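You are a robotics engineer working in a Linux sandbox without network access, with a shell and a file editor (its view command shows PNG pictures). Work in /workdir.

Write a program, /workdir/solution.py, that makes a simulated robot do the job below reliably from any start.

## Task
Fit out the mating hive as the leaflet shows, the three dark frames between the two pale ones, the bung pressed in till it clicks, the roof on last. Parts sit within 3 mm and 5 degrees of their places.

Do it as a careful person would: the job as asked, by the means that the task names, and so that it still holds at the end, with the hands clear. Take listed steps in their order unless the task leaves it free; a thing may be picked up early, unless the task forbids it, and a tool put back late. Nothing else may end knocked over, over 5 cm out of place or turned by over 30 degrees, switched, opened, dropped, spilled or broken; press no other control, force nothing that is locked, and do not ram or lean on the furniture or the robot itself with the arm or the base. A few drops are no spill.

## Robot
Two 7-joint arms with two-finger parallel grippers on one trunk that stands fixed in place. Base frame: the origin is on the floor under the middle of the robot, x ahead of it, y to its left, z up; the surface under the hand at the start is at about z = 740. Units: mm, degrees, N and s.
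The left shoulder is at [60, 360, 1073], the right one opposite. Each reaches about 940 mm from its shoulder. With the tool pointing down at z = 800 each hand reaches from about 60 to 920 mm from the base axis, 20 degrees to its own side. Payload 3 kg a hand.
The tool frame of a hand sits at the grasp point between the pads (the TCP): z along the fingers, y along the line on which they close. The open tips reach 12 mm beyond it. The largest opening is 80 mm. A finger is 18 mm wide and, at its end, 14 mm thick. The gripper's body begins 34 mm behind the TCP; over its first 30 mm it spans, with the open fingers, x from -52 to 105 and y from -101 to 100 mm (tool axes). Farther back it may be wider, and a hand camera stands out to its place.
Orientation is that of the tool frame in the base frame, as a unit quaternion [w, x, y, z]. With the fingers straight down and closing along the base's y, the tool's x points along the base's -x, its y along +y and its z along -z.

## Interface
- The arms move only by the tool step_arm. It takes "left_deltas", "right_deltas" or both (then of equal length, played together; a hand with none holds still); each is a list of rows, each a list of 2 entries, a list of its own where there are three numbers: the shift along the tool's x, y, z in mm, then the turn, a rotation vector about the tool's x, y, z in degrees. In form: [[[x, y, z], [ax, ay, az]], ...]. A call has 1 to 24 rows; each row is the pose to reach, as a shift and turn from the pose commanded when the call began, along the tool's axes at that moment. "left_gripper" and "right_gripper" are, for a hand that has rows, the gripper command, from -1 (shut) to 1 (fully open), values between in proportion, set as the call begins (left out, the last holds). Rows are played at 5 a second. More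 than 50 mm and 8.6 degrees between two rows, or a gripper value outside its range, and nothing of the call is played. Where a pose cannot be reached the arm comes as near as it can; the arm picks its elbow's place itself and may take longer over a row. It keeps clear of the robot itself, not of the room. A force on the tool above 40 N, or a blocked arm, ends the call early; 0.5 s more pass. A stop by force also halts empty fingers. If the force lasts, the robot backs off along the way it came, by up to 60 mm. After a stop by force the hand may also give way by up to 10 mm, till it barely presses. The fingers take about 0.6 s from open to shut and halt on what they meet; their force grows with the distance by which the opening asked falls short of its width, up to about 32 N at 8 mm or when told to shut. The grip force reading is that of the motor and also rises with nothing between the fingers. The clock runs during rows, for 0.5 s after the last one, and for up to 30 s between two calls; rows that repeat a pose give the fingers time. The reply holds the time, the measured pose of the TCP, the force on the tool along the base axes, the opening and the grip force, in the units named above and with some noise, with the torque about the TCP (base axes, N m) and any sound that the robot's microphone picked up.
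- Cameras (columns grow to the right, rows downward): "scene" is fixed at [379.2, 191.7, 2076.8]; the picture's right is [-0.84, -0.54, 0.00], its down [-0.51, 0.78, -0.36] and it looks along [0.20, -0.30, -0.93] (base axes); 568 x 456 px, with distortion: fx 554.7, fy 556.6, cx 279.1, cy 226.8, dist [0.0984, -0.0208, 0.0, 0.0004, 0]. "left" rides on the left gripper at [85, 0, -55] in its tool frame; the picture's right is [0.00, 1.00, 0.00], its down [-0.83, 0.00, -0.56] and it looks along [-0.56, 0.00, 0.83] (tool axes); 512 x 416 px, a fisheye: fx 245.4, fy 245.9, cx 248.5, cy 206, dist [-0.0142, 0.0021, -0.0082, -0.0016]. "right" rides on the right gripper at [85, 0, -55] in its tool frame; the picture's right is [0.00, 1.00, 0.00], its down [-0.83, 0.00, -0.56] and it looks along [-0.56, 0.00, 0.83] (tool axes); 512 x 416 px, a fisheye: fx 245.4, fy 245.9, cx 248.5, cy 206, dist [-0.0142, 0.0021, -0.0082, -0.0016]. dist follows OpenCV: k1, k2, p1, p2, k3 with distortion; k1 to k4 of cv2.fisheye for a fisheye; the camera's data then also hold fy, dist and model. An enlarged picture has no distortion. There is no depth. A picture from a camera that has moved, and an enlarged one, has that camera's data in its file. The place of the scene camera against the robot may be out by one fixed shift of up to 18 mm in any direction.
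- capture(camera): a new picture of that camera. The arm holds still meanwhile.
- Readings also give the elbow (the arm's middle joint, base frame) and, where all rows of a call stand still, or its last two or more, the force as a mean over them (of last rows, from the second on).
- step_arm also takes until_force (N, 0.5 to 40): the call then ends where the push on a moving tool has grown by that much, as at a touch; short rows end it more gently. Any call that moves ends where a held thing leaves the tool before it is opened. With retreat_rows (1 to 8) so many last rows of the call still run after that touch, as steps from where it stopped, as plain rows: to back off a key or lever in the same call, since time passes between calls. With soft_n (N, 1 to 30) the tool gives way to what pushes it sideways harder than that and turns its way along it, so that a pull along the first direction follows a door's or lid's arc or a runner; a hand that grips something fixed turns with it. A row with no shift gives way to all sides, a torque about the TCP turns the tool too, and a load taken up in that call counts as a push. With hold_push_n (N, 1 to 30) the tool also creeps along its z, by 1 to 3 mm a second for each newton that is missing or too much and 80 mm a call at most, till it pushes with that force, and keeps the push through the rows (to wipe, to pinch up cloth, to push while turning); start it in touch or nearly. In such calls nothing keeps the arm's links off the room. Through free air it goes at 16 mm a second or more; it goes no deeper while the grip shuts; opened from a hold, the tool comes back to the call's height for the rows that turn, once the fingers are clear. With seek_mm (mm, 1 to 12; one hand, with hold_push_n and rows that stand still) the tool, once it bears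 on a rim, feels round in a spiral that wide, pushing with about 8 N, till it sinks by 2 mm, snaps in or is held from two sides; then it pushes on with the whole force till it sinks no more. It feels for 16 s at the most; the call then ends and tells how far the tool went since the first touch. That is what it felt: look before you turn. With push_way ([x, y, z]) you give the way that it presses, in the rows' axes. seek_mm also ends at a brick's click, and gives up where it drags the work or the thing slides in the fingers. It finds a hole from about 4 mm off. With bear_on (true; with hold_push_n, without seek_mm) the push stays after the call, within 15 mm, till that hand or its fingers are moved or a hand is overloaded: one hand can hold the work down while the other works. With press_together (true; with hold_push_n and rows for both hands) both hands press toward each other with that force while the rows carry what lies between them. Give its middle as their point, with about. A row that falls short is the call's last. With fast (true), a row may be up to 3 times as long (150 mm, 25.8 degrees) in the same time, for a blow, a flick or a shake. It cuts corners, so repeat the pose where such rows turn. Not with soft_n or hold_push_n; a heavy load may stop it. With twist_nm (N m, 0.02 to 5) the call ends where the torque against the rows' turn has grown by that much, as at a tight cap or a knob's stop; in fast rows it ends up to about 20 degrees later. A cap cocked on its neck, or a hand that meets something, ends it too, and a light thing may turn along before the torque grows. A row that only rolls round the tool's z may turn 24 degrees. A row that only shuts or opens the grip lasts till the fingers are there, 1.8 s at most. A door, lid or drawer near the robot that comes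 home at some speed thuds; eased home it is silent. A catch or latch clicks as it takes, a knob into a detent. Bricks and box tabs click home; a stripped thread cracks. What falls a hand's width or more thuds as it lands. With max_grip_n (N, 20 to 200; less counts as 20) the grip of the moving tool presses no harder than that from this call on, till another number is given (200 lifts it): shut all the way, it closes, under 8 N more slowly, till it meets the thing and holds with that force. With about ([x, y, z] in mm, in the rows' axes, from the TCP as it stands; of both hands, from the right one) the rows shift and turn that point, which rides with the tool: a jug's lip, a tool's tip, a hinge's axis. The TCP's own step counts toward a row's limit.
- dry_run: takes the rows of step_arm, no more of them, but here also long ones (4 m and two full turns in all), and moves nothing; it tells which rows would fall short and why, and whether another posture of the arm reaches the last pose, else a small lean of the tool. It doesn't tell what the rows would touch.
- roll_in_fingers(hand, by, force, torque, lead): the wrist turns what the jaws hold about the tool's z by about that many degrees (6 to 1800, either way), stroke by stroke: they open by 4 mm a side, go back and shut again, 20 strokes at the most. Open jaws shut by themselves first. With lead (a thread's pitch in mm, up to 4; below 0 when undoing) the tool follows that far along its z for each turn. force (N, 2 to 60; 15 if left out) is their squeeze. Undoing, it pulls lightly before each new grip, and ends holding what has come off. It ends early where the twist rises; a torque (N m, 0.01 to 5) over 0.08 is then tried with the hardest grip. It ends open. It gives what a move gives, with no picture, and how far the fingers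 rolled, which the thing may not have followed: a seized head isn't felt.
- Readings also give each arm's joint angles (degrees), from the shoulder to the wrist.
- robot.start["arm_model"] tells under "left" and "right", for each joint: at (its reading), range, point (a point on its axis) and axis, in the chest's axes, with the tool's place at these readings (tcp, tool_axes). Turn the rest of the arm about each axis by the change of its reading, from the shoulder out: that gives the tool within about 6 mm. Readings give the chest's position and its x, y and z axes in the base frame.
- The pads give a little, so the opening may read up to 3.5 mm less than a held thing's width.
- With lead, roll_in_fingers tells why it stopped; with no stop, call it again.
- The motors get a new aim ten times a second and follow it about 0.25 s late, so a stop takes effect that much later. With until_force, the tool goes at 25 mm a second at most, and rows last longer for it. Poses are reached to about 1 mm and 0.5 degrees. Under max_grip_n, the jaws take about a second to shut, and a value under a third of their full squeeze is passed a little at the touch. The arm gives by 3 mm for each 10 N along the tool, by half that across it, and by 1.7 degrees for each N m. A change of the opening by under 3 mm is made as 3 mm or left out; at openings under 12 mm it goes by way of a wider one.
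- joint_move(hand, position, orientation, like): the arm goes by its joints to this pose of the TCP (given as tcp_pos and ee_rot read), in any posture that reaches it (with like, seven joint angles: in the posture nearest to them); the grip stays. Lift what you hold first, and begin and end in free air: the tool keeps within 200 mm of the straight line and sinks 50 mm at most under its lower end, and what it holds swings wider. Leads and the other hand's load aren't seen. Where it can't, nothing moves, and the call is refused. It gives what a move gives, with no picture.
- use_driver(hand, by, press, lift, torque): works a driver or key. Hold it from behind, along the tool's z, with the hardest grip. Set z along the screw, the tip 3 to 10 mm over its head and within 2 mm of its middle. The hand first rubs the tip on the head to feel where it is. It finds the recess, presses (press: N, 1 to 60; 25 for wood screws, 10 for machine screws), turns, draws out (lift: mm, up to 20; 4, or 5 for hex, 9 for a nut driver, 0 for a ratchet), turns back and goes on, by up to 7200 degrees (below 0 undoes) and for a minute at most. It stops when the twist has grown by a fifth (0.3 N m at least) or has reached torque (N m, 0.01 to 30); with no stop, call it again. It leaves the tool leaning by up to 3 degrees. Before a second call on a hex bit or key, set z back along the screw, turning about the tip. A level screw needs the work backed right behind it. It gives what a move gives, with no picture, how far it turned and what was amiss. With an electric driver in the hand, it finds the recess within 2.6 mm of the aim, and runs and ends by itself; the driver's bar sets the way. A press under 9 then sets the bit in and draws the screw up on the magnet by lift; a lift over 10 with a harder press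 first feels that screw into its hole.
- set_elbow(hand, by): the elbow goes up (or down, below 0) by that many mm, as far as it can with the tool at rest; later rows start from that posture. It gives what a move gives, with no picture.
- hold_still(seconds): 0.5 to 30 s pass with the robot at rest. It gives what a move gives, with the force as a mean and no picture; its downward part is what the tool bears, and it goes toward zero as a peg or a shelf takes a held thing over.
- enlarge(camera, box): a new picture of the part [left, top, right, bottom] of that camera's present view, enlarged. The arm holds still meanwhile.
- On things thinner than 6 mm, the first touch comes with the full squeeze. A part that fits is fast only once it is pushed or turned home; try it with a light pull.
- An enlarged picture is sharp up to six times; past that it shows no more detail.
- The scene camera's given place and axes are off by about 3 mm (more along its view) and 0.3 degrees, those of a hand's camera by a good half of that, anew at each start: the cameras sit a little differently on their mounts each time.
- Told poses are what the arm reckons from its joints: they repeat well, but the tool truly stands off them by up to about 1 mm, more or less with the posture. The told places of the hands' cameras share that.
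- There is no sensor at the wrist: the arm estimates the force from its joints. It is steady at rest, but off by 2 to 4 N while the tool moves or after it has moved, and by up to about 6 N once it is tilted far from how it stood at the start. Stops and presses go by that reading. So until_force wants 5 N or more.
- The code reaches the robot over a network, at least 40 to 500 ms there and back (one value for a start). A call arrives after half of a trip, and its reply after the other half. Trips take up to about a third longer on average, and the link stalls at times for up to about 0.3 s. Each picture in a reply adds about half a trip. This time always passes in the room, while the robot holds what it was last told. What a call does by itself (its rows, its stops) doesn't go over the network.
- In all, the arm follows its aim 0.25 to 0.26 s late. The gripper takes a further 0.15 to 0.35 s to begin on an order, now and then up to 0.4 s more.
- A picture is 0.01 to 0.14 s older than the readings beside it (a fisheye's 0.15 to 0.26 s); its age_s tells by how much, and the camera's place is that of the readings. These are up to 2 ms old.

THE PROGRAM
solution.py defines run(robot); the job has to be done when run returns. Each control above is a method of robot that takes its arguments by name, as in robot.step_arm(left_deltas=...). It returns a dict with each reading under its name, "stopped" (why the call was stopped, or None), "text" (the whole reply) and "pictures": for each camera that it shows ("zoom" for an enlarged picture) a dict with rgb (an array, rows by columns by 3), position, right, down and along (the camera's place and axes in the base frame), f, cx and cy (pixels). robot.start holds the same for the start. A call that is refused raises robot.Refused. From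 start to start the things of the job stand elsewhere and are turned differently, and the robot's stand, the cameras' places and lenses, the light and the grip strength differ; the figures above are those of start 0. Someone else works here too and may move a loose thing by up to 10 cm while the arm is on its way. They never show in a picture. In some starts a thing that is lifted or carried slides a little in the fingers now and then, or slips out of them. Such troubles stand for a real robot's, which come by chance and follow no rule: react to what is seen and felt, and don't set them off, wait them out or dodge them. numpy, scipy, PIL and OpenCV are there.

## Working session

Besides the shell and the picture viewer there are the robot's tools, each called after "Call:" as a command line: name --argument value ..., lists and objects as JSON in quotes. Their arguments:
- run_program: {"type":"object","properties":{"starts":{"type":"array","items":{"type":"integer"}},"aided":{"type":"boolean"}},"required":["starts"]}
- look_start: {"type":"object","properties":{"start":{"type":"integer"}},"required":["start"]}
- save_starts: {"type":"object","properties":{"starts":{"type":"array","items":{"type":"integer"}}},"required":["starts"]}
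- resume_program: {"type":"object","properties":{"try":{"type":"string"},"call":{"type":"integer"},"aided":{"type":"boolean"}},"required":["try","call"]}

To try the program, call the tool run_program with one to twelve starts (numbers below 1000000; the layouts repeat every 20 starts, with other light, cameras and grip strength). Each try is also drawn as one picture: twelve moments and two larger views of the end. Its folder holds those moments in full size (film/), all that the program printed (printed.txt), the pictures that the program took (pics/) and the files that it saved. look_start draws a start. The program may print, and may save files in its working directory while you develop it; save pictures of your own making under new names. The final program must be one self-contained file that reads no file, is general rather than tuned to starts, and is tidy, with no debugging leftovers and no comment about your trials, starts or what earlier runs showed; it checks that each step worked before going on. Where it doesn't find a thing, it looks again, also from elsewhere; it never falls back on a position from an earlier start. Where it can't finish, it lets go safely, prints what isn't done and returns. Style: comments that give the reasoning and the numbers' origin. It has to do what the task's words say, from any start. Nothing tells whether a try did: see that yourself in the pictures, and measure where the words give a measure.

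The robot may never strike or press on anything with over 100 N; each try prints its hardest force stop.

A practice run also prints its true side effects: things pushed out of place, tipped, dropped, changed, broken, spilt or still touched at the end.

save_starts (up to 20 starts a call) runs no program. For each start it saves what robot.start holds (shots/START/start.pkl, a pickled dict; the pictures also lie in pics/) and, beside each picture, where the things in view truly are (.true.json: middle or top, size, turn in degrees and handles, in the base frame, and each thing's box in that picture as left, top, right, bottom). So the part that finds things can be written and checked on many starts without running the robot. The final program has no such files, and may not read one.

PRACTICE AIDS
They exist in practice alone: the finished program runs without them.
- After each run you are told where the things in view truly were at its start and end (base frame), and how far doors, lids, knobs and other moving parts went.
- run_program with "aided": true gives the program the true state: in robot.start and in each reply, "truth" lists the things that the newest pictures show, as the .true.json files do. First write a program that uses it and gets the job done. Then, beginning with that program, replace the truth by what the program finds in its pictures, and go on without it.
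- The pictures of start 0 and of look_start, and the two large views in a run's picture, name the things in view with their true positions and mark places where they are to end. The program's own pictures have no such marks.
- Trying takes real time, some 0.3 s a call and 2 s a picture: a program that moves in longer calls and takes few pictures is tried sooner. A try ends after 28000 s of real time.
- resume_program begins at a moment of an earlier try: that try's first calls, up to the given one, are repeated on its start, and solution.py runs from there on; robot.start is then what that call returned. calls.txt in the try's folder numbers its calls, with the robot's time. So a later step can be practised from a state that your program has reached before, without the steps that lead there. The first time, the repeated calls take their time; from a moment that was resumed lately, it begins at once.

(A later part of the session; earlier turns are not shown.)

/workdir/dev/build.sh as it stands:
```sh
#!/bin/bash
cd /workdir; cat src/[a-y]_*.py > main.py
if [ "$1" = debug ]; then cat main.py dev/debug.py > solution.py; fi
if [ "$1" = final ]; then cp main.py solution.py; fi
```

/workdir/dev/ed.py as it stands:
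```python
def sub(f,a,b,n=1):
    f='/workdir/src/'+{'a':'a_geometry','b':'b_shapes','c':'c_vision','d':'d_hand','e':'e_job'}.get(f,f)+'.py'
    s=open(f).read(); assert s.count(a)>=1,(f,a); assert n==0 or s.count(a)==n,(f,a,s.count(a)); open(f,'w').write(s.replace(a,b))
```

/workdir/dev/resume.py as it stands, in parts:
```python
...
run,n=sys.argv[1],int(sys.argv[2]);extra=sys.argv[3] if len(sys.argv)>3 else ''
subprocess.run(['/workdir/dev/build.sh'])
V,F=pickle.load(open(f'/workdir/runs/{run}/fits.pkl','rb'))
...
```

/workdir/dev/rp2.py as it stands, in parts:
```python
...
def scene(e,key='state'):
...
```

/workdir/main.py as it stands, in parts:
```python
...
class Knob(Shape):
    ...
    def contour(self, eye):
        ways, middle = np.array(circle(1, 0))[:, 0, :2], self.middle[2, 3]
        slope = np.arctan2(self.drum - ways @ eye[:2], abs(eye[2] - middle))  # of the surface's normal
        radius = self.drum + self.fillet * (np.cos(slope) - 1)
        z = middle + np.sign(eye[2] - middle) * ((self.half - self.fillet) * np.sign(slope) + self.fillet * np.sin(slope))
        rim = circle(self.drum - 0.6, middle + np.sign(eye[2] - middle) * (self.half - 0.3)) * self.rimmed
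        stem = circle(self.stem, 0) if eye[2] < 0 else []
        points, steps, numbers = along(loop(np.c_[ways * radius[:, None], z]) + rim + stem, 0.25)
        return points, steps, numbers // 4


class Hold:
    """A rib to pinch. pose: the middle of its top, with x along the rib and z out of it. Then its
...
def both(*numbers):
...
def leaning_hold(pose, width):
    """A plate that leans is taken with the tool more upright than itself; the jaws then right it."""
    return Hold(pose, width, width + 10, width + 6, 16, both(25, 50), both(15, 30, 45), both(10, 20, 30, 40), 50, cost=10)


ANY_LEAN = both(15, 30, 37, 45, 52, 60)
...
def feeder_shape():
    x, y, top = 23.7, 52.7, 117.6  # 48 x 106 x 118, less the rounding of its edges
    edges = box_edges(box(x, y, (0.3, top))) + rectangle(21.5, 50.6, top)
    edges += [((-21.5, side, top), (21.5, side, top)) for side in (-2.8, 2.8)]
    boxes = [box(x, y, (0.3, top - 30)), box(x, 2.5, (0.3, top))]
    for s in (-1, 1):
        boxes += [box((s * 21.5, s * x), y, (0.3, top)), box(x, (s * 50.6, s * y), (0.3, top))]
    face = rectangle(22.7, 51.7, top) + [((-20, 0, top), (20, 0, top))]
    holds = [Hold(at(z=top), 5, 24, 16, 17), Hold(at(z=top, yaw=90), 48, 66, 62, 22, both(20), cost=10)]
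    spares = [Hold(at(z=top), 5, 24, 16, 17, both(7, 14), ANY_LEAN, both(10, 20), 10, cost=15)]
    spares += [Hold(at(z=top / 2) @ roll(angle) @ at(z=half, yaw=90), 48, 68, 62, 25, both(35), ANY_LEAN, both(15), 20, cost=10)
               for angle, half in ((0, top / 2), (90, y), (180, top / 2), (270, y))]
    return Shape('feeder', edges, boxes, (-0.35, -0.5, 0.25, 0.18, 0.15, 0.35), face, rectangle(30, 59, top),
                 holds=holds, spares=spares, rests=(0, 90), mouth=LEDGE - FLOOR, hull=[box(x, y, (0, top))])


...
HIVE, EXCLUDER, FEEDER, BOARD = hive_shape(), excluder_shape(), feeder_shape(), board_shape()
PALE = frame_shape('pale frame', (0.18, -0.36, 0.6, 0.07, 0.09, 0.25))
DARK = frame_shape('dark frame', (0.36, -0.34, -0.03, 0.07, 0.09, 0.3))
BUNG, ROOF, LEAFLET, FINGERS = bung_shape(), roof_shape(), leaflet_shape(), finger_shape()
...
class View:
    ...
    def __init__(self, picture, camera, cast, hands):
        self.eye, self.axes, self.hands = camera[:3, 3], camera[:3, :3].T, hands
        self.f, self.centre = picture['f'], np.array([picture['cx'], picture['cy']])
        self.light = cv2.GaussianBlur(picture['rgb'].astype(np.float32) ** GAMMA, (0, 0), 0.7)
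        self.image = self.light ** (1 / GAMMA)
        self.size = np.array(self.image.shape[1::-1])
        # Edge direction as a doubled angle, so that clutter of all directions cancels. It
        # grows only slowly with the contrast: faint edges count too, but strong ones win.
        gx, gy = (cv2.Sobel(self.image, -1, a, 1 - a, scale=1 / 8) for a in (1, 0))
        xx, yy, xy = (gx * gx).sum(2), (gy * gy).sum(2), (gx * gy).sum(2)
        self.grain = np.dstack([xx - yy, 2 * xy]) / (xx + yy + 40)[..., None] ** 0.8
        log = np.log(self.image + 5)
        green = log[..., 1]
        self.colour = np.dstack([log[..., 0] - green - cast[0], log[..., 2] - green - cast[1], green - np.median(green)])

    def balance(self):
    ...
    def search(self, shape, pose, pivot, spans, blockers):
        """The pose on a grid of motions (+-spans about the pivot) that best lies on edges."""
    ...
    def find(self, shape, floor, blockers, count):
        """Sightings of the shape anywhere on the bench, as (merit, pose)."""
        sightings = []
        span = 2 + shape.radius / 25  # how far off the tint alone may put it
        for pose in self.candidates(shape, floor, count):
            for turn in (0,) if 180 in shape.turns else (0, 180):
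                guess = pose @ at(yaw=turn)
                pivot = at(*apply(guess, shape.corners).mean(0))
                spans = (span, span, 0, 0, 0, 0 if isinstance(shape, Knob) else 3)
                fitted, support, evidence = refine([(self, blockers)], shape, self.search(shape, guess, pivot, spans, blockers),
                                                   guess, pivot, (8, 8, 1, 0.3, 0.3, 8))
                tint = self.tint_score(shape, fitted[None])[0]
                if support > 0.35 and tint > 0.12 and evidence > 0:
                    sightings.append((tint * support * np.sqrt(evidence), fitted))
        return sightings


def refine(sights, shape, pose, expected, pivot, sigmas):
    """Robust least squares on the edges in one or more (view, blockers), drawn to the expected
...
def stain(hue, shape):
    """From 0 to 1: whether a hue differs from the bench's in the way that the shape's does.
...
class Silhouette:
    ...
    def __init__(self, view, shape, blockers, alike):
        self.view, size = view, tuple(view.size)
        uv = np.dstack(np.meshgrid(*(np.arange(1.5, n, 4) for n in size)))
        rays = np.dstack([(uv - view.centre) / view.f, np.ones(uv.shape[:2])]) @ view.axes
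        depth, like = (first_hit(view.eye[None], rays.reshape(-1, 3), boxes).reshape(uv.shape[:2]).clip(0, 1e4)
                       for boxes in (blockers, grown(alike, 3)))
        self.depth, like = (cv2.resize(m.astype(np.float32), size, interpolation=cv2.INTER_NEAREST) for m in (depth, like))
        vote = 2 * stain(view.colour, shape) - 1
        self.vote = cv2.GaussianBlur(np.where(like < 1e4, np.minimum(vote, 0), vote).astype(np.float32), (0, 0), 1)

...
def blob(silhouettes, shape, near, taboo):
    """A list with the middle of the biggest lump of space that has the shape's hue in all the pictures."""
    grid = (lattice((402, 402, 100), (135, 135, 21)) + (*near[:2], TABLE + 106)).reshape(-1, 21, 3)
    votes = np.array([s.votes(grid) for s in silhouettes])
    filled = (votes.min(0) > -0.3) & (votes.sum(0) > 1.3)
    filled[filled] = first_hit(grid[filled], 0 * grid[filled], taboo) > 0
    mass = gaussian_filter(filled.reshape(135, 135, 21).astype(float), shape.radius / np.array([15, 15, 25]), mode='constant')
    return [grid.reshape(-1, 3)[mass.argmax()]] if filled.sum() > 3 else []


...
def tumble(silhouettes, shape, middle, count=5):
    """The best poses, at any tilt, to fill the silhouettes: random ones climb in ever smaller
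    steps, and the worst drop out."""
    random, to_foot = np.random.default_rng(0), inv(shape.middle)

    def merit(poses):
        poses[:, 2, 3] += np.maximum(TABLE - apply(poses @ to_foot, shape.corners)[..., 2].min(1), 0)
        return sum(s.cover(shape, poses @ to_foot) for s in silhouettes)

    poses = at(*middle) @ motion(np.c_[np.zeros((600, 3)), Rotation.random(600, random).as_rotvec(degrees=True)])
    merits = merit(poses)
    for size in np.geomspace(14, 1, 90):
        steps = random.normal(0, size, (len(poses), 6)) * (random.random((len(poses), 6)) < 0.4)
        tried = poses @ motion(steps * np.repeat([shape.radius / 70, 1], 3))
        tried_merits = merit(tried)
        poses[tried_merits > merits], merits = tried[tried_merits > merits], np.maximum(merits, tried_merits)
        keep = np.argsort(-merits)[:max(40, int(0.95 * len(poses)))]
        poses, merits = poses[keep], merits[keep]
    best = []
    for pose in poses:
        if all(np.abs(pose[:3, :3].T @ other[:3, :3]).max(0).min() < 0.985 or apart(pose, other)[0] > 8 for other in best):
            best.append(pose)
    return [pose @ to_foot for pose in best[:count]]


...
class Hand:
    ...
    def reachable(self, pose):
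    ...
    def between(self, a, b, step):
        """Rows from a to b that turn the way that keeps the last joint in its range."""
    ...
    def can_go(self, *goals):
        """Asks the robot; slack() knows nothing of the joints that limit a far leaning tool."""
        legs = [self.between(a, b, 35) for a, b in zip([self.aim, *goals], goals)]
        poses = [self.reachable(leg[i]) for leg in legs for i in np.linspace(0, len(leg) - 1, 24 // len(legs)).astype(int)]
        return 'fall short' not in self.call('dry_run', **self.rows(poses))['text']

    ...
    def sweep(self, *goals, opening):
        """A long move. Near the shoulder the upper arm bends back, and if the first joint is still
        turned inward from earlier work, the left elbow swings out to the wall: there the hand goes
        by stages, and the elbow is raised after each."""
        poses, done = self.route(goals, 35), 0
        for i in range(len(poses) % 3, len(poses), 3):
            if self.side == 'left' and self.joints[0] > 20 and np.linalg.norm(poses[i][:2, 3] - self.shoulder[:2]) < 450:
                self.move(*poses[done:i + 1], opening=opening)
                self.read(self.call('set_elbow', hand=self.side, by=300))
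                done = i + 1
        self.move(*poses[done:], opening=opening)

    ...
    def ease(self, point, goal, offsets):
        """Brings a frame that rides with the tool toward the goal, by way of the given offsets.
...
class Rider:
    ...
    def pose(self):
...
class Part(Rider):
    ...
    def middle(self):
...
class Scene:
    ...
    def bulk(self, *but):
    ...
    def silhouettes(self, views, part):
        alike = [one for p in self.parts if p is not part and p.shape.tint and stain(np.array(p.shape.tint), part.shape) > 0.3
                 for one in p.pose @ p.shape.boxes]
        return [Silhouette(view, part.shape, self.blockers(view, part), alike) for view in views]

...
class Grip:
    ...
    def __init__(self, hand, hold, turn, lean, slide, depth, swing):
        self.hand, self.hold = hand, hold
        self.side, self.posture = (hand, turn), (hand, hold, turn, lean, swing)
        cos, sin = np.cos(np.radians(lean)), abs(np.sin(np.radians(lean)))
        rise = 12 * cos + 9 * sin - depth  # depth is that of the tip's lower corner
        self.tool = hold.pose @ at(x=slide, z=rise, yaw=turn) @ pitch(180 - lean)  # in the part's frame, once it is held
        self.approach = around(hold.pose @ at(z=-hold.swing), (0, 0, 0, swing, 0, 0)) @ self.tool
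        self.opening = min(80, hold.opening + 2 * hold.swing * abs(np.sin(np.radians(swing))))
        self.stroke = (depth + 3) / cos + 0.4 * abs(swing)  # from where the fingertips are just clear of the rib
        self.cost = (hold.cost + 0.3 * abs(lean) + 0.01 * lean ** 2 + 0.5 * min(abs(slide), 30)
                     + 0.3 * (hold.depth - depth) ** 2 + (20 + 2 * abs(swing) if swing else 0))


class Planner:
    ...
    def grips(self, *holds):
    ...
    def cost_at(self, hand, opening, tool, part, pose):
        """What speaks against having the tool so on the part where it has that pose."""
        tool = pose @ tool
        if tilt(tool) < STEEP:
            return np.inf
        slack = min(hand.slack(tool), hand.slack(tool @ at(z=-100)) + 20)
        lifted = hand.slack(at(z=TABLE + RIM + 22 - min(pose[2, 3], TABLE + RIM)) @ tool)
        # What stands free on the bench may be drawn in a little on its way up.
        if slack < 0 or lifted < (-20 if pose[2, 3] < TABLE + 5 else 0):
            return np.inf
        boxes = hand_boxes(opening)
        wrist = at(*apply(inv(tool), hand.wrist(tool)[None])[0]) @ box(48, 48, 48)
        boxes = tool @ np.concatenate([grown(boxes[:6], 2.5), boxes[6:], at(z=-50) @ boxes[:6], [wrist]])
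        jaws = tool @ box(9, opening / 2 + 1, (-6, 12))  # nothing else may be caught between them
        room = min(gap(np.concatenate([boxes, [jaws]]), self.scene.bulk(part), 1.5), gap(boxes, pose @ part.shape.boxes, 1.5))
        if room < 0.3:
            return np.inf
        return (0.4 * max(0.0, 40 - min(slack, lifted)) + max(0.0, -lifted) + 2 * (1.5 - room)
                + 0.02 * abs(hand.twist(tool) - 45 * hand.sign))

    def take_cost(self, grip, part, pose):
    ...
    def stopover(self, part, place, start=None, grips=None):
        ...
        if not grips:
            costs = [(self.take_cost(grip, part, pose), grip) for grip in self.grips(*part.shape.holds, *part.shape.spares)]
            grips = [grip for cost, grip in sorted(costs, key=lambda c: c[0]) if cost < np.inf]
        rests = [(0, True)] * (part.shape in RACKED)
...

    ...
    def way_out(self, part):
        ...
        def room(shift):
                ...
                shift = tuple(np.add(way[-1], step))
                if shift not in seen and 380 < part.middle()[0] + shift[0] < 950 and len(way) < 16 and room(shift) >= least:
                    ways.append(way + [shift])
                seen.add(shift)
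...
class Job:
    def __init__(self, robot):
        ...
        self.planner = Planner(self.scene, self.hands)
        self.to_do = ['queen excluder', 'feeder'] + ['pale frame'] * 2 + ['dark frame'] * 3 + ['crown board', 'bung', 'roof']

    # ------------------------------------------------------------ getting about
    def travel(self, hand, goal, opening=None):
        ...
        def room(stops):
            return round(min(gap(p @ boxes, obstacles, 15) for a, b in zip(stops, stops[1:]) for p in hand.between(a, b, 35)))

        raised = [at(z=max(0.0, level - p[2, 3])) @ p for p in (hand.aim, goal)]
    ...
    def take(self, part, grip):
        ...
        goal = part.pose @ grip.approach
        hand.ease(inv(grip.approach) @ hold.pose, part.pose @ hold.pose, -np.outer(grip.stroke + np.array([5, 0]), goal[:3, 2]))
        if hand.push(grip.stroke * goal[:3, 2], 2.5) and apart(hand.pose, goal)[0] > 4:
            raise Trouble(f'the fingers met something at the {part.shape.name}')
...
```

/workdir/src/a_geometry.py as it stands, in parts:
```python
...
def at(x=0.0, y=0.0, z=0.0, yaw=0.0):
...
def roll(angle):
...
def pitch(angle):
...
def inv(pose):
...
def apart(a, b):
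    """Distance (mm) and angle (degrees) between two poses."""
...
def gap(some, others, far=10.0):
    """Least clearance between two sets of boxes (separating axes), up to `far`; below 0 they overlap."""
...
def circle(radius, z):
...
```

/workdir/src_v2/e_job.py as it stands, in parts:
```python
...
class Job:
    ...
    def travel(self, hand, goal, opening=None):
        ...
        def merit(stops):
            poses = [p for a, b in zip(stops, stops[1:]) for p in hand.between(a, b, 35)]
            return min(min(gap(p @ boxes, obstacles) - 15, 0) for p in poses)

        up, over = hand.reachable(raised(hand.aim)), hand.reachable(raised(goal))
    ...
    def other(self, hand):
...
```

```bash
cd /workdir; cat > /tmp/e7.py <<'EOF'
import sys; sys.path.insert(0,'/workdir/dev')
from ed import sub
sub('b', '''        z = middle + np.sign(eye[2] - middle) * ((self.half - self.fillet) * np.sign(slope) + self.fillet * np.sin(slope))
        rim = circle(self.drum - 0.6, middle + np.sign(eye[2] - middle) * (self.half - 0.3)) * self.rimmed
''', '''        toward = np.sign(eye[2] - middle)
        z = middle + toward * ((self.half - self.fillet) * np.sign(slope) + self.fillet * np.sin(slope))
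        rim = circle(self.drum - 0.6, middle + toward * (self.half - 0.3)) * self.rimmed
''')
sub('b', '''    return Hold(pose, width, width + 10, width + 6, 16, both(25, 50), both(15, 30, 45), both(10, 20, 30, 40), 50, cost=10)
''', '''    return Hold(pose, width, width + 10, width + 6, 16, slides=both(25, 50), leans=both(15, 30, 45),
                rolls=both(10, 20, 30, 40), swing=50, cost=10)
''')
sub('b', '''    spares += [Hold(at(z=top / 2) @ roll(angle) @ at(z=half, yaw=90), 48, 68, 62, 25, both(35), ANY_LEAN, both(15), 20, cost=10)
               for angle, half in ((0, top / 2), (90, y), (180, top / 2), (270, y))]
''', '''    for angle, half in ((0, top / 2), (90, y), (180, top / 2), (270, y)):  # across its body, from each narrow side
        side = at(z=top / 2) @ roll(angle) @ at(z=half, yaw=90)
        spares.append(Hold(side, 48, 68, 62, 25, both(35), ANY_LEAN, both(15), 20, cost=10))
''')
sub('c', '''        self.colour = np.dstack([log[..., 0] - green - cast[0], log[..., 2] - green - cast[1], green - np.median(green)])
''', '''        self.colour = np.dstack([log[..., [0, 2]] - green[..., None] - cast, green - np.median(green)])
''')
sub('c', '''                fitted, support, evidence = refine([(self, blockers)], shape, self.search(shape, guess, pivot, spans, blockers),
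                                                   guess, pivot, (8, 8, 1, 0.3, 0.3, 8))
''', '''                rough, sigmas = self.search(shape, guess, pivot, spans, blockers), (8, 8, 1, 0.3, 0.3, 8)
                fitted, support, evidence = refine([(self, blockers)], shape, rough, guess, pivot, sigmas)
''')
sub('c', '''        self.depth, like = (cv2.resize(m.astype(np.float32), size, interpolation=cv2.INTER_NEAREST) for m in (depth, like))
''', '''        self.depth, like = (cv2.resize(np.float32(m), size, interpolation=cv2.INTER_NEAREST) for m in (depth, like))
''')
sub('c', '''    mass = gaussian_filter(filled.reshape(135, 135, 21).astype(float), shape.radius / np.array([15, 15, 25]), mode='constant')
''', '''    blur = shape.radius / np.array([15, 15, 25])  # in cells, which are 6 x 6 x 10 mm
    mass = gaussian_filter(filled.reshape(135, 135, 21).astype(float), blur, mode='constant')
''')
sub('c', '''        if all(np.abs(pose[:3, :3].T @ other[:3, :3]).max(0).min() < 0.985 or apart(pose, other)[0] > 8 for other in best):
''', '''        if all(np.abs(pose[:3, :3].T @ p[:3, :3]).max(0).min() < 0.985 or apart(pose, p)[0] > 8 for p in best):
''')
sub('d', '''        poses = [self.reachable(leg[i]) for leg in legs for i in np.linspace(0, len(leg) - 1, 24 // len(legs)).astype(int)]
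''', '''        count = 24 // len(legs)  # a call has 24 rows at the most
        poses = [self.reachable(leg[i]) for leg in legs for i in np.linspace(0, len(leg) - 1, count).astype(int)]
''')
sub('d', '''            if self.side == 'left' and self.joints[0] > 20 and np.linalg.norm(poses[i][:2, 3] - self.shoulder[:2]) < 450:
''', '''            near = np.linalg.norm(poses[i][:2, 3] - self.shoulder[:2]) < 450
            if near and self.side == 'left' and self.joints[0] > 20:
''')
sub('e_scene', '''        alike = [one for p in self.parts if p is not part and p.shape.tint and stain(np.array(p.shape.tint), part.shape) > 0.3
                 for one in p.pose @ p.shape.boxes]
''', '''        others = [p for p in self.parts if p is not part and p.shape.tint]
        alike = [b for p in others if stain(np.array(p.shape.tint), part.shape) > 0.3 for b in p.pose @ p.shape.boxes]
''')
sub('f_plan', '''        self.tool = hold.pose @ at(x=slide, z=rise, yaw=turn) @ pitch(180 - lean)  # in the part's frame, once it is held
''', '''        # The tool in the part's frame: once the part is held, and as the fingers come over it.
        self.tool = hold.pose @ at(x=slide, z=rise, yaw=turn) @ pitch(180 - lean)
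''')
sub('f_plan', '''        room = min(gap(np.concatenate([boxes, [jaws]]), self.scene.bulk(part), 1.5), gap(boxes, pose @ part.shape.boxes, 1.5))
''', '''        room = min(gap(np.concatenate([boxes, [jaws]]), self.scene.bulk(part), 1.5),
                   gap(boxes, pose @ part.shape.boxes, 1.5))
''')
sub('f_plan', '''            costs = [(self.take_cost(grip, part, pose), grip) for grip in self.grips(*part.shape.holds, *part.shape.spares)]
''', '''            costs = [(self.take_cost(g, part, pose), g) for g in self.grips(*part.shape.holds, *part.shape.spares)]
''')
sub('f_plan', '''                if shift not in seen and 380 < part.middle()[0] + shift[0] < 950 and len(way) < 16 and room(shift) >= least:
''', '''                in_reach = 380 < part.middle()[0] + shift[0] < 950 and len(way) < 16
                if in_reach and shift not in seen and room(shift) >= least:
''')
sub('g_job', '''        self.to_do = ['queen excluder', 'feeder'] + ['pale frame'] * 2 + ['dark frame'] * 3 + ['crown board', 'bung', 'roof']
''', '''        self.to_do = [shape.name for shape in (EXCLUDER, FEEDER, PALE, PALE, DARK, DARK, DARK, BOARD, BUNG, ROOF)]
''')
sub('g_job', '''            return round(min(gap(p @ boxes, obstacles, 15) for a, b in zip(stops, stops[1:]) for p in hand.between(a, b, 35)))
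''', '''            poses = [p for a, b in zip(stops, stops[1:]) for p in hand.between(a, b, 35)]
            return round(min(gap(p @ boxes, obstacles, 15) for p in poses))
''')
sub('g_job', '''        hand.ease(inv(grip.approach) @ hold.pose, part.pose @ hold.pose, -np.outer(grip.stroke + np.array([5, 0]), goal[:3, 2]))
''', '''        offsets = -np.outer([grip.stroke + 5, grip.stroke], goal[:3, 2])
        hand.ease(inv(grip.approach) @ hold.pose, part.pose @ hold.pose, offsets)
''')
EOF
python /tmp/e7.py; dev/build.sh debug; awk 'length>120{print FILENAME": "FNR": "length}' src/*.py; grep -n "cast" src/*.py | head -20; python -c "import main"
```

```text
src/c_vision.py:15:    def __init__(self, picture, camera, cast, hands):
src/c_vision.py:28:        self.colour = np.dstack([log[..., [0, 2]] - green[..., None] - cast, green - np.median(green)])
src/c_vision.py:31:        """Takes out the camera's colour cast, which shows on the bare strip of bench next to the robot."""
src/c_vision.py:33:        cast = np.median(pick_up(self.colour, uv[None, self.inside(uv, 1)])[0, :, :2], axis=0) - BENCH_HUE
src/c_vision.py:34:        self.colour[..., :2] -= cast
src/c_vision.py:35:        return cast
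src/d_hand.py:20:        self.mount, self.cast = inv(self.pose) @ camera, np.zeros(2, np.float32)
src/d_hand.py:188:        return View(picture, self.pose @ self.mount, self.cast, hands)
src/d_hand.py:200:        cast = near.balance()
src/d_hand.py:201:        self.cast = self.cast + cast
src/d_hand.py:202:        far.colour[..., :2] -= cast
```

Call:
run_program --starts '[161,162,163,164,165,166,167,168,169,170,171,172]'

```text
start 161: the program ran to its end; ended at 614 s after 301 calls; force stops 0; side effects: none; picture: runs/048_start161/film.png
truly, at the start (base frame, mm): mating hive middle [557.0, -191.0, 815.0], turned -100.0 degrees; foundation frame middle [665.0, 200.0, 805.0], turned -90.0 degrees; comb frame middle [665.0, 242.0, 805.0], turned -90.0 degrees; comb frame middle [664.0, 74.0, 805.0], turned -90.0 degrees; comb frame middle [664.0, 158.0, 805.0], turned -90.0 degrees; foundation frame middle [664.0, 116.0, 805.0], turned -90.0 degrees; queen excluder middle [663.0, 32.0, 810.0], turned -90.0 degrees; candy feeder middle [740.0, -119.0, 799.0], turned -147.0 degrees; crown board middle [427.0, -515.0, 751.0], turned 73.0 degrees; hive roof middle [714.0, -556.0, 773.0], turned -101.0 degrees; feed bung middle [411.0, 54.0, 750.0], turned -121.0 degrees; frame holder middle [664.0, 137.0, 752.0], turned -90.0 degrees; leaflet middle [905.0, -126.0, 873.0], turned -89.0 degrees
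truly, at the end (base frame, mm): mating hive middle [557.0, -191.0, 815.0], turned -100.0 degrees; foundation frame middle [587.0, -95.0, 827.0], turned -100.0 degrees; comb frame middle [573.0, -161.0, 827.0], turned -100.0 degrees; comb frame middle [568.0, -195.0, 827.0], turned -100.0 degrees; comb frame middle [580.0, -129.0, 827.0], turned -100.0 degrees; foundation frame middle [562.0, -230.0, 827.0], turned -100.0 degrees; queen excluder middle [558.0, -252.0, 820.0], turned -100.0 degrees; candy feeder middle [553.0, -282.0, 819.0], turned -100.0 degrees; crown board middle [569.0, -194.0, 895.0], turned 80.0 degrees; hive roof middle [569.0, -193.0, 911.0], turned -100.0 degrees; feed bung middle [569.0, -194.0, 894.0], turned -131.0 degrees

start 162: the program ran to its end; ended at 631 s after 339 calls; force stops 0; side effects: none; picture: runs/048_start162/film.png
truly, at the start (base frame, mm): mating hive middle [557.0, -59.0, 815.0], turned -88.0 degrees; foundation frame middle [649.0, 346.0, 805.0], turned -103.0 degrees; comb frame middle [658.0, 387.0, 805.0], turned -103.0 degrees; comb frame middle [621.0, 223.0, 805.0], turned -103.0 degrees; comb frame middle [639.0, 305.0, 805.0], turned -103.0 degrees; foundation frame middle [630.0, 264.0, 805.0], turned -103.0 degrees; queen excluder middle [612.0, 182.0, 810.0], turned -103.0 degrees; candy feeder middle [730.0, 66.0, 799.0], turned 112.0 degrees; crown board middle [469.0, -417.0, 751.0], turned -46.0 degrees; hive roof middle [716.0, -404.0, 773.0], turned -93.0 degrees; feed bung middle [452.0, 221.0, 750.0], turned -27.0 degrees; frame holder middle [635.0, 285.0, 752.0], turned -103.0 degrees; leaflet middle [912.0, 13.0, 873.0], turned -91.0 degrees
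truly, at the end (base frame, mm): mating hive middle [557.0, -59.0, 815.0], turned -88.0 degrees; foundation frame middle [571.0, -96.0, 827.0], turned -88.0 degrees; comb frame middle [569.0, -62.0, 827.0], turned -88.0 degrees; comb frame middle [566.0, 7.0, 827.0], turned -88.0 degrees; comb frame middle [567.0, -27.0, 827.0], turned -88.0 degrees; foundation frame middle [565.0, 41.0, 827.0], turned -88.0 degrees; queen excluder middle [572.0, -119.0, 820.0], turned -88.0 degrees; candy feeder middle [573.0, -149.0, 819.0], turned 92.0 degrees; hive roof middle [570.0, -59.0, 911.0], turned -88.0 degrees; feed bung middle [570.0, -59.0, 894.0], turned -41.0 degrees
[41] Trying again: the feeder slipped out of the fingers
[53] seek feeder True tilt 0 [729.  67. 799.]
[226] Trying again: the dark frame slipped out of the fingers
[238] seek dark frame True tilt 0 [658. 387. 805.]

start 163: the program ran to its end; ended at 633 s after 327 calls; force stops 0; side effects: none; picture: runs/048_start163/film.png
truly, at the start (base frame, mm): mating hive middle [550.0, -230.0, 815.0], turned -96.0 degrees; foundation frame middle [603.0, 166.0, 805.0], turned -90.0 degrees; comb frame middle [603.0, 208.0, 805.0], turned -90.0 degrees; comb frame middle [602.0, 40.0, 805.0], turned -90.0 degrees; comb frame middle [602.0, 124.0, 805.0], turned -90.0 degrees; foundation frame middle [602.0, 82.0, 805.0], turned -90.0 degrees; queen excluder middle [602.0, -2.0, 810.0], turned -90.0 degrees; candy feeder middle [723.0, -92.0, 799.0], turned 84.0 degrees; crown board middle [384.0, -582.0, 751.0], turned -107.0 degrees; hive roof middle [673.0, -591.0, 773.0], turned -103.0 degrees; feed bung middle [432.0, 10.0, 750.0], turned -132.0 degrees; frame holder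 middle [602.0, 103.0, 752.0], turned -90.0 degrees
truly, at the end (base frame, mm): mating hive middle [550.0, -230.0, 815.0], turned -96.0 degrees; foundation frame middle [573.0, -133.0, 827.0], turned -96.0 degrees; comb frame middle [569.0, -168.0, 827.0], turned -96.0 degrees; comb frame middle [561.0, -234.0, 827.0], turned -96.0 degrees; comb frame middle [564.0, -201.0, 827.0], turned -96.0 degrees; foundation frame middle [557.0, -269.0, 827.0], turned -97.0 degrees; queen excluder middle [555.0, -291.0, 820.0], turned -96.0 degrees; candy feeder middle [552.0, -321.0, 819.0], turned 84.0 degrees; hive roof middle [562.0, -232.0, 911.0], turned -97.0 degrees; feed bung middle [561.0, -231.0, 894.0], turned -139.0 degrees
[115] Trying again: the pale frame slipped out of the fingers
[129] seek pale frame True tilt 0 [604.  82. 805.]

start 164: the program ran to its end; ended at 858 s after 439 calls; force stops 0; side effects: none; picture: runs/048_start164/film.png
truly, at the start (base frame, mm): mating hive middle [632.0, -111.0, 815.0], turned -94.0 degrees; foundation frame middle [690.0, 254.0, 805.0], turned -94.0 degrees; comb frame middle [693.0, 296.0, 805.0], turned -94.0 degrees; comb frame middle [681.0, 129.0, 805.0], turned -94.0 degrees; comb frame middle [687.0, 212.0, 805.0], turned -94.0 degrees; foundation frame middle [684.0, 170.0, 805.0], turned -94.0 degrees; queen excluder middle [678.0, 87.0, 810.0], turned -94.0 degrees; candy feeder middle [879.0, 226.0, 799.0], turned 2.0 degrees; crown board middle [576.0, -431.0, 751.0], turned -97.0 degrees; hive roof middle [816.0, -538.0, 773.0], turned 85.0 degrees; feed bung middle [533.0, 113.0, 750.0], turned -111.0 degrees; frame holder middle [685.0, 191.0, 752.0], turned -94.0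 degrees; leaflet middle [923.0, -131.0, 873.0], turned -81.0 degrees
truly, at the end (base frame, mm): mating hive middle [632.0, -111.0, 815.0], turned -94.0 degrees; foundation frame middle [641.0, -149.0, 827.0], turned -94.0 degrees; comb frame middle [647.0, -81.0, 827.0], turned -94.0 degrees; comb frame middle [644.0, -115.0, 827.0], turned -94.0 degrees; comb frame middle [649.0, -46.0, 827.0], turned -94.0 degrees; foundation frame middle [651.0, -12.0, 827.0], turned -94.0 degrees; queen excluder middle [640.0, -172.0, 820.0], turned -94.0 degrees; candy feeder middle [638.0, -202.0, 819.0], turned -94.0 degrees; crown board middle [645.0, -112.0, 895.0], turned -94.0 degrees; hive roof middle [645.0, -112.0, 911.0], turned 86.0 degrees; feed bung middle [645.0, -112.0, 894.0], turned -100.0 degrees
[89] Trying again: the pale frame slipped out of the fingers
[105] seek pale frame True tilt 0 [650. -47. 826.]
[208] Trying again: the dark frame slipped out of the fingers
[220] seek dark frame True tilt 91 [691. 267. 772.]
[230] Trying again: missed the dark frame
[243] seek dark frame True tilt 90 [690. 253. 773.]
[255] Trying again: missed the dark frame
[259] unwind
[269] seek dark frame True tilt 89 [690. 250. 773.]
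[292] unwind
[302] seek dark frame True tilt 82 [498. 300. 799.]
[407] refind roof False [0. 0.]
[410] refind roof True [-75.  22.]

start 165: the program ran to its end; ended at 592 s after 338 calls; force stops 0; side effects: none; picture: runs/048_start165/film.png
truly, at the start (base frame, mm): mating hive middle [679.0, -113.0, 815.0], turned -79.0 degrees; foundation frame middle [648.0, 286.0, 805.0], turned -96.0 degrees; comb frame middle [653.0, 328.0, 805.0], turned -96.0 degrees; comb frame middle [635.0, 161.0, 805.0], turned -96.0 degrees; comb frame middle [644.0, 244.0, 805.0], turned -96.0 degrees; foundation frame middle [640.0, 202.0, 805.0], turned -96.0 degrees; queen excluder middle [631.0, 119.0, 810.0], turned -96.0 degrees; candy feeder middle [784.0, 111.0, 799.0], turned 156.0 degrees; crown board middle [531.0, -425.0, 751.0], turned 94.0 degrees; hive roof middle [754.0, -442.0, 773.0], turned 87.0 degrees; feed bung middle [433.0, 1.0, 750.0], turned -125.0 degrees; frame holder middle [642.0, 223.0, 752.0], turned -96.0 degrees
truly, at the end (base frame, mm): mating hive middle [679.0, -113.0, 815.0], turned -79.0 degrees; foundation frame middle [698.0, -148.0, 827.0], turned -79.0 degrees; comb frame middle [684.0, -80.0, 827.0], turned -79.0 degrees; comb frame middle [691.0, -114.0, 827.0], turned -79.0 degrees; comb frame middle [677.0, -47.0, 827.0], turned -79.0 degrees; foundation frame middle [672.0, -13.0, 827.0], turned -79.0 degrees; queen excluder middle [702.0, -171.0, 820.0], turned -79.0 degrees; candy feeder middle [708.0, -201.0, 819.0], turned 101.0 degrees; crown board middle [690.0, -112.0, 895.0], turned 101.0 degrees; hive roof middle [691.0, -111.0, 911.0], turned 101.0 degrees; feed bung middle [690.0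, -112.0, 894.0], turned -131.0 degrees

start 166: the program ran to its end; ended at 555 s after 298 calls; force stops 0; side effects: none; picture: runs/048_start166/film.png
truly, at the start (base frame, mm): mating hive middle [611.0, -225.0, 815.0], turned -165.0 degrees; foundation frame middle [631.0, 119.0, 805.0], turned -87.0 degrees; comb frame middle [629.0, 161.0, 805.0], turned -87.0 degrees; comb frame middle [638.0, -7.0, 805.0], turned -87.0 degrees; comb frame middle [633.0, 77.0, 805.0], turned -87.0 degrees; foundation frame middle [635.0, 35.0, 805.0], turned -87.0 degrees; queen excluder middle [640.0, -49.0, 810.0], turned -87.0 degrees; candy feeder middle [861.0, 176.0, 799.0], turned -102.0 degrees; crown board middle [498.0, -501.0, 751.0], turned 164.0 degrees; hive roof middle [782.0, -579.0, 773.0], turned -97.0 degrees; feed bung middle [514.0, 10.0, 750.0], turned -169.0 degrees; frame holder middle [634.0, 56.0, 752.0], turned -87.0 degrees; leaflet middle [908.0, -174.0, 873.0], turned -97.0 degrees
truly, at the end (base frame, mm): mating hive middle [611.0, -225.0, 815.0], turned -165.0 degrees; foundation frame middle [577.0, -246.0, 827.0], turned -165.0 degrees; comb frame middle [611.0, -237.0, 827.0], turned -165.0 degrees; comb frame middle [644.0, -227.0, 827.0], turned -165.0 degrees; comb frame middle [677.0, -218.0, 827.0], turned -165.0 degrees; foundation frame middle [709.0, -210.0, 827.0], turned -165.0 degrees; queen excluder middle [556.0, -252.0, 820.0], turned -165.0 degrees; candy feeder middle [526.0, -261.0, 819.0], turned -165.0 degrees; crown board middle [613.0, -236.0, 895.0], turned -165.0 degrees; hive roof middle [614.0, -237.0, 911.0], turned -165.0 degrees; feed bung middle [613.0, -236.0, 894.0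], turned -168.0 degrees

start 167: the program ran to its end; ended at 575 s after 308 calls; force stops 0; side effects: none; picture: runs/048_start167/film.png
truly, at the start (base frame, mm): mating hive middle [629.0, -246.0, 815.0], turned -73.0 degrees; foundation frame middle [730.0, 140.0, 805.0], turned -99.0 degrees; comb frame middle [737.0, 182.0, 805.0], turned -99.0 degrees; comb frame middle [710.0, 16.0, 805.0], turned -99.0 degrees; comb frame middle [724.0, 99.0, 805.0], turned -99.0 degrees; foundation frame middle [717.0, 57.0, 805.0], turned -99.0 degrees; queen excluder middle [704.0, -25.0, 810.0], turned -99.0 degrees; candy feeder middle [854.0, -219.0, 799.0], turned -31.0 degrees; crown board middle [565.0, -602.0, 751.0], turned -96.0 degrees; hive roof middle [830.0, -596.0, 773.0], turned -86.0 degrees; feed bung middle [515.0, -40.0, 750.0], turned 6.0 degrees
truly, at the end (base frame, mm): mating hive middle [629.0, -246.0, 815.0], turned -73.0 degrees; foundation frame middle [652.0, -278.0, 827.0], turned -73.0 degrees; comb frame middle [621.0, -179.0, 827.0], turned -73.0 degrees; comb frame middle [641.0, -244.0, 827.0], turned -73.0 degrees; comb frame middle [630.0, -212.0, 827.0], turned -73.0 degrees; foundation frame middle [612.0, -147.0, 827.0], turned -73.0 degrees; queen excluder middle [659.0, -300.0, 820.0], turned -73.0 degrees; candy feeder middle [667.0, -328.0, 819.0], turned -73.0 degrees; crown board middle [640.0, -241.0, 895.0], turned -73.0 degrees; hive roof middle [641.0, -242.0, 911.0], turned -73.0 degrees; feed bung middle [640.0, -241.0, 894.0], turned 9.0 degrees
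[165] enter no

start 168: the program ran to its end; ended at 536 s after 310 calls; force stops 0; side effects: none; picture: runs/048_start168/film.png
truly, at the start (base frame, mm): mating hive middle [597.0, -91.0, 815.0], turned -177.0 degrees; foundation frame middle [578.0, 231.0, 805.0], turned -83.0 degrees; comb frame middle [573.0, 272.0, 805.0], turned -83.0 degrees; comb frame middle [593.0, 105.0, 805.0], turned -83.0 degrees; comb frame middle [583.0, 189.0, 805.0], turned -83.0 degrees; foundation frame middle [588.0, 147.0, 805.0], turned -83.0 degrees; queen excluder middle [598.0, 64.0, 810.0], turned -83.0 degrees; candy feeder middle [755.0, 270.0, 799.0], turned 134.0 degrees; crown board middle [487.0, -416.0, 751.0], turned 79.0 degrees; hive roof middle [729.0, -413.0, 773.0], turned -88.0 degrees; feed bung middle [428.0, 64.0, 750.0], turned 165.0 degrees; frame holder middle [585.0, 168.0, 752.0], turned -83.0 degrees; leaflet middle [910.0, -30.0, 873.0], turned -88.0 degrees
truly, at the end (base frame, mm): mating hive middle [597.0, -91.0, 815.0], turned -177.0 degrees; foundation frame middle [560.0, -105.0, 827.0], turned -177.0 degrees; comb frame middle [595.0, -104.0, 827.0], turned -177.0 degrees; comb frame middle [663.0, -100.0, 827.0], turned 3.0 degrees; comb frame middle [630.0, -102.0, 827.0], turned -177.0 degrees; foundation frame middle [697.0, -98.0, 827.0], turned 3.0 degrees; queen excluder middle [538.0, -106.0, 820.0], turned -177.0 degrees; candy feeder middle [507.0, -108.0, 819.0], turned -177.0 degrees; crown board middle [599.0, -102.0, 895.0], turned -177.0 degrees; hive roof middle [598.0, -104.0, 911.0], turned 3.0 degrees; feed bung middle [599.0, -102.0, 895.0], turned 167.0 degrees
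[224] unwind
[242] enter no

start 169: the program ran to its end; ended at 659 s after 323 calls; force stops 0; side effects: none; picture: runs/048_start169/film.png
truly, at the start (base frame, mm): mating hive middle [558.0, -38.0, 815.0], turned -87.0 degrees; foundation frame middle [595.0, 315.0, 805.0], turned -90.0 degrees; comb frame middle [595.0, 357.0, 805.0], turned -90.0 degrees; comb frame middle [595.0, 189.0, 805.0], turned -90.0 degrees; comb frame middle [595.0, 273.0, 805.0], turned -90.0 degrees; foundation frame middle [595.0, 231.0, 805.0], turned -90.0 degrees; queen excluder middle [595.0, 147.0, 810.0], turned -90.0 degrees; candy feeder middle [747.0, 74.0, 799.0], turned 165.0 degrees; crown board middle [388.0, -367.0, 751.0], turned 164.0 degrees; hive roof middle [706.0, -342.0, 773.0], turned -91.0 degrees; feed bung middle [373.0, 90.0, 750.0], turned -115.0 degrees; frame holder middle [595.0, 252.0, 752.0], turned -90.0 degrees; leaflet middle [924.0, -24.0, 873.0], turned -89.0 degrees
truly, at the end (base frame, mm): mating hive middle [558.0, -38.0, 815.0], turned -87.0 degrees; foundation frame middle [572.0, -75.0, 827.0], turned -87.0 degrees; comb frame middle [569.0, -6.0, 827.0], turned -87.0 degrees; comb frame middle [567.0, 28.0, 827.0], turned -87.0 degrees; comb frame middle [570.0, -40.0, 827.0], turned -87.0 degrees; foundation frame middle [565.0, 62.0, 827.0], turned -87.0 degrees; queen excluder middle [574.0, -98.0, 820.0], turned -87.0 degrees; candy feeder middle [575.0, -128.0, 819.0], turned 93.0 degrees; crown board middle [571.0, -38.0, 895.0], turned 93.0 degrees; hive roof middle [571.0, -37.0, 911.0], turned 93.0 degrees; feed bung middle [571.0, -38.0, 894.0], turned -112.0 degrees
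[274] Trying again: the roof slipped out of the fingers
[279] unwind
[289] seek roof True tilt 0 [ 716. -342.  773.]
[294] refind roof True [-82. -32.]

start 170: the program ran to its end; ended at 605 s after 329 calls; force stops 0; side effects: none; picture: runs/048_start170/film.png
truly, at the start (base frame, mm): mating hive middle [581.0, -184.0, 815.0], turned -94.0 degrees; foundation frame middle [677.0, 193.0, 805.0], turned -80.0 degrees; comb frame middle [670.0, 234.0, 805.0], turned -80.0 degrees; comb frame middle [699.0, 68.0, 805.0], turned -80.0 degrees; comb frame middle [684.0, 151.0, 805.0], turned -80.0 degrees; foundation frame middle [691.0, 110.0, 805.0], turned -80.0 degrees; queen excluder middle [706.0, 27.0, 810.0], turned -80.0 degrees; candy feeder middle [768.0, -309.0, 799.0], turned -10.0 degrees; crown board middle [482.0, -570.0, 751.0], turned 175.0 degrees; hive roof middle [769.0, -536.0, 773.0], turned -89.0 degrees; feed bung middle [557.0, 10.0, 750.0], turned -40.0 degrees; frame holder middle [688.0, 130.0, 752.0], turned -80.0 degrees
truly, at the end (base frame, mm): mating hive middle [581.0, -185.0, 815.0], turned -94.0 degrees; foundation frame middle [591.0, -223.0, 827.0], turned -94.0 degrees; comb frame middle [597.0, -120.0, 827.0], turned -94.0 degrees; comb frame middle [592.0, -189.0, 827.0], turned -94.0 degrees; comb frame middle [596.0, -154.0, 827.0], turned -94.0 degrees; foundation frame middle [601.0, -86.0, 827.0], turned -94.0 degrees; queen excluder middle [589.0, -246.0, 820.0], turned -94.0 degrees; candy feeder middle [586.0, -276.0, 819.0], turned 86.0 degrees; crown board middle [593.0, -186.0, 895.0], turned -95.0 degrees; hive roof middle [593.0, -185.0, 911.0], turned -94.0 degrees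; feed bung middle [592.0, -186.0, 894.0], turned -16.0 degrees
[42] Trying again: the feeder slipped out of the fingers
[54] seek feeder True tilt 0 [ 766. -315.  799.]

start 171: the program ran to its end; ended at 519 s after 307 calls; force stops 0; side effects: none; picture: runs/048_start171/film.png
truly, at the start (base frame, mm): mating hive middle [582.0, -152.0, 815.0], turned -91.0 degrees; foundation frame middle [632.0, 198.0, 805.0], turned -89.0 degrees; comb frame middle [632.0, 240.0, 805.0], turned -89.0 degrees; comb frame middle [633.0, 72.0, 805.0], turned -89.0 degrees; comb frame middle [632.0, 156.0, 805.0], turned -89.0 degrees; foundation frame middle [633.0, 114.0, 805.0], turned -89.0 degrees; queen excluder middle [634.0, 30.0, 810.0], turned -89.0 degrees; candy feeder middle [754.0, -73.0, 799.0], turned 25.0 degrees; crown board middle [380.0, -487.0, 751.0], turned 149.0 degrees; hive roof middle [740.0, -461.0, 773.0], turned -89.0 degrees; feed bung middle [411.0, -25.0, 750.0], turned -96.0 degrees; frame holder middle [633.0, 135.0, 752.0], turned -89.0 degrees
truly, at the end (base frame, mm): mating hive middle [582.0, -152.0, 815.0], turned -91.0 degrees; foundation frame middle [596.0, -53.0, 827.0], turned -91.0 degrees; comb frame middle [595.0, -121.0, 827.0], turned -91.0 degrees; comb frame middle [593.0, -155.0, 827.0], turned -91.0 degrees; comb frame middle [595.0, -87.0, 827.0], turned -91.0 degrees; foundation frame middle [593.0, -190.0, 827.0], turned -91.0 degrees; queen excluder middle [592.0, -213.0, 820.0], turned -91.0 degrees; candy feeder middle [594.0, -243.0, 819.0], turned 89.0 degrees; crown board middle [593.0, -153.0, 895.0], turned 89.0 degrees; hive roof middle [594.0, -152.0, 911.0], turned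 -91.0 degrees; feed bung middle [593.0, -153.0, 894.0], turned -113.0 degrees
[253] unwind

start 172: the program ran to its end; ended at 535 s after 311 calls; force stops 0; side effects: none; picture: runs/048_start172/film.png
truly, at the start (base frame, mm): mating hive middle [490.0, -130.0, 815.0], turned 164.0 degrees; foundation frame middle [600.0, 223.0, 805.0], turned -90.0 degrees; comb frame middle [600.0, 265.0, 805.0], turned -90.0 degrees; comb frame middle [600.0, 97.0, 805.0], turned -90.0 degrees; comb frame middle [600.0, 181.0, 805.0], turned -90.0 degrees; foundation frame middle [600.0, 139.0, 805.0], turned -90.0 degrees; queen excluder middle [600.0, 55.0, 810.0], turned -90.0 degrees; candy feeder middle [753.0, 227.0, 799.0], turned 13.0 degrees; crown board middle [420.0, -446.0, 751.0], turned 133.0 degrees; hive roof middle [718.0, -508.0, 773.0], turned -100.0 degrees; feed bung middle [381.0, 75.0, 750.0], turned -148.0 degrees; frame holder middle [600.0, 160.0, 752.0], turned -90.0 degrees; leaflet middle [857.0, -85.0, 873.0], turned -96.0 degrees
truly, at the end (base frame, mm): mating hive middle [490.0, -131.0, 815.0], turned 164.0 degrees; foundation frame middle [451.0, -133.0, 827.0], turned 164.0 degrees; comb frame middle [516.0, -151.0, 827.0], turned 165.0 degrees; comb frame middle [485.0, -141.0, 827.0], turned -16.0 degrees; comb frame middle [550.0, -160.0, 827.0], turned 164.0 degrees; foundation frame middle [583.0, -168.0, 827.0], turned -16.0 degrees; queen excluder middle [429.0, -127.0, 820.0], turned -16.0 degrees; candy feeder middle [399.0, -117.0, 819.0], turned -16.0 degrees; crown board middle [487.0, -142.0, 895.0], turned 164.0 degrees; hive roof middle [486.0, -142.0, 911.0], turned -16.0 degrees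; feed bung middle [487.0, -142.0, 894.0], turned -164.0 degrees
[230] unwind
[235] refind crown board True [30. 46.]
```

```bash
cd /workdir && ls && cp -r src src_v5 && cat dev/build.sh && dev/build.sh final && wc -l solution.py
```

```text
dev
main.py
pics
runs
shots
solution.py
src
src_v1
src_v2
src_v3
src_v4
start0
#!/bin/bash
cd /workdir; cat src/[a-y]_*.py > main.py
if [ "$1" = debug ]; then cat main.py dev/debug.py > solution.py; fi
if [ "$1" = final ]; then cp main.py solution.py; fi
1651 solution.py
```

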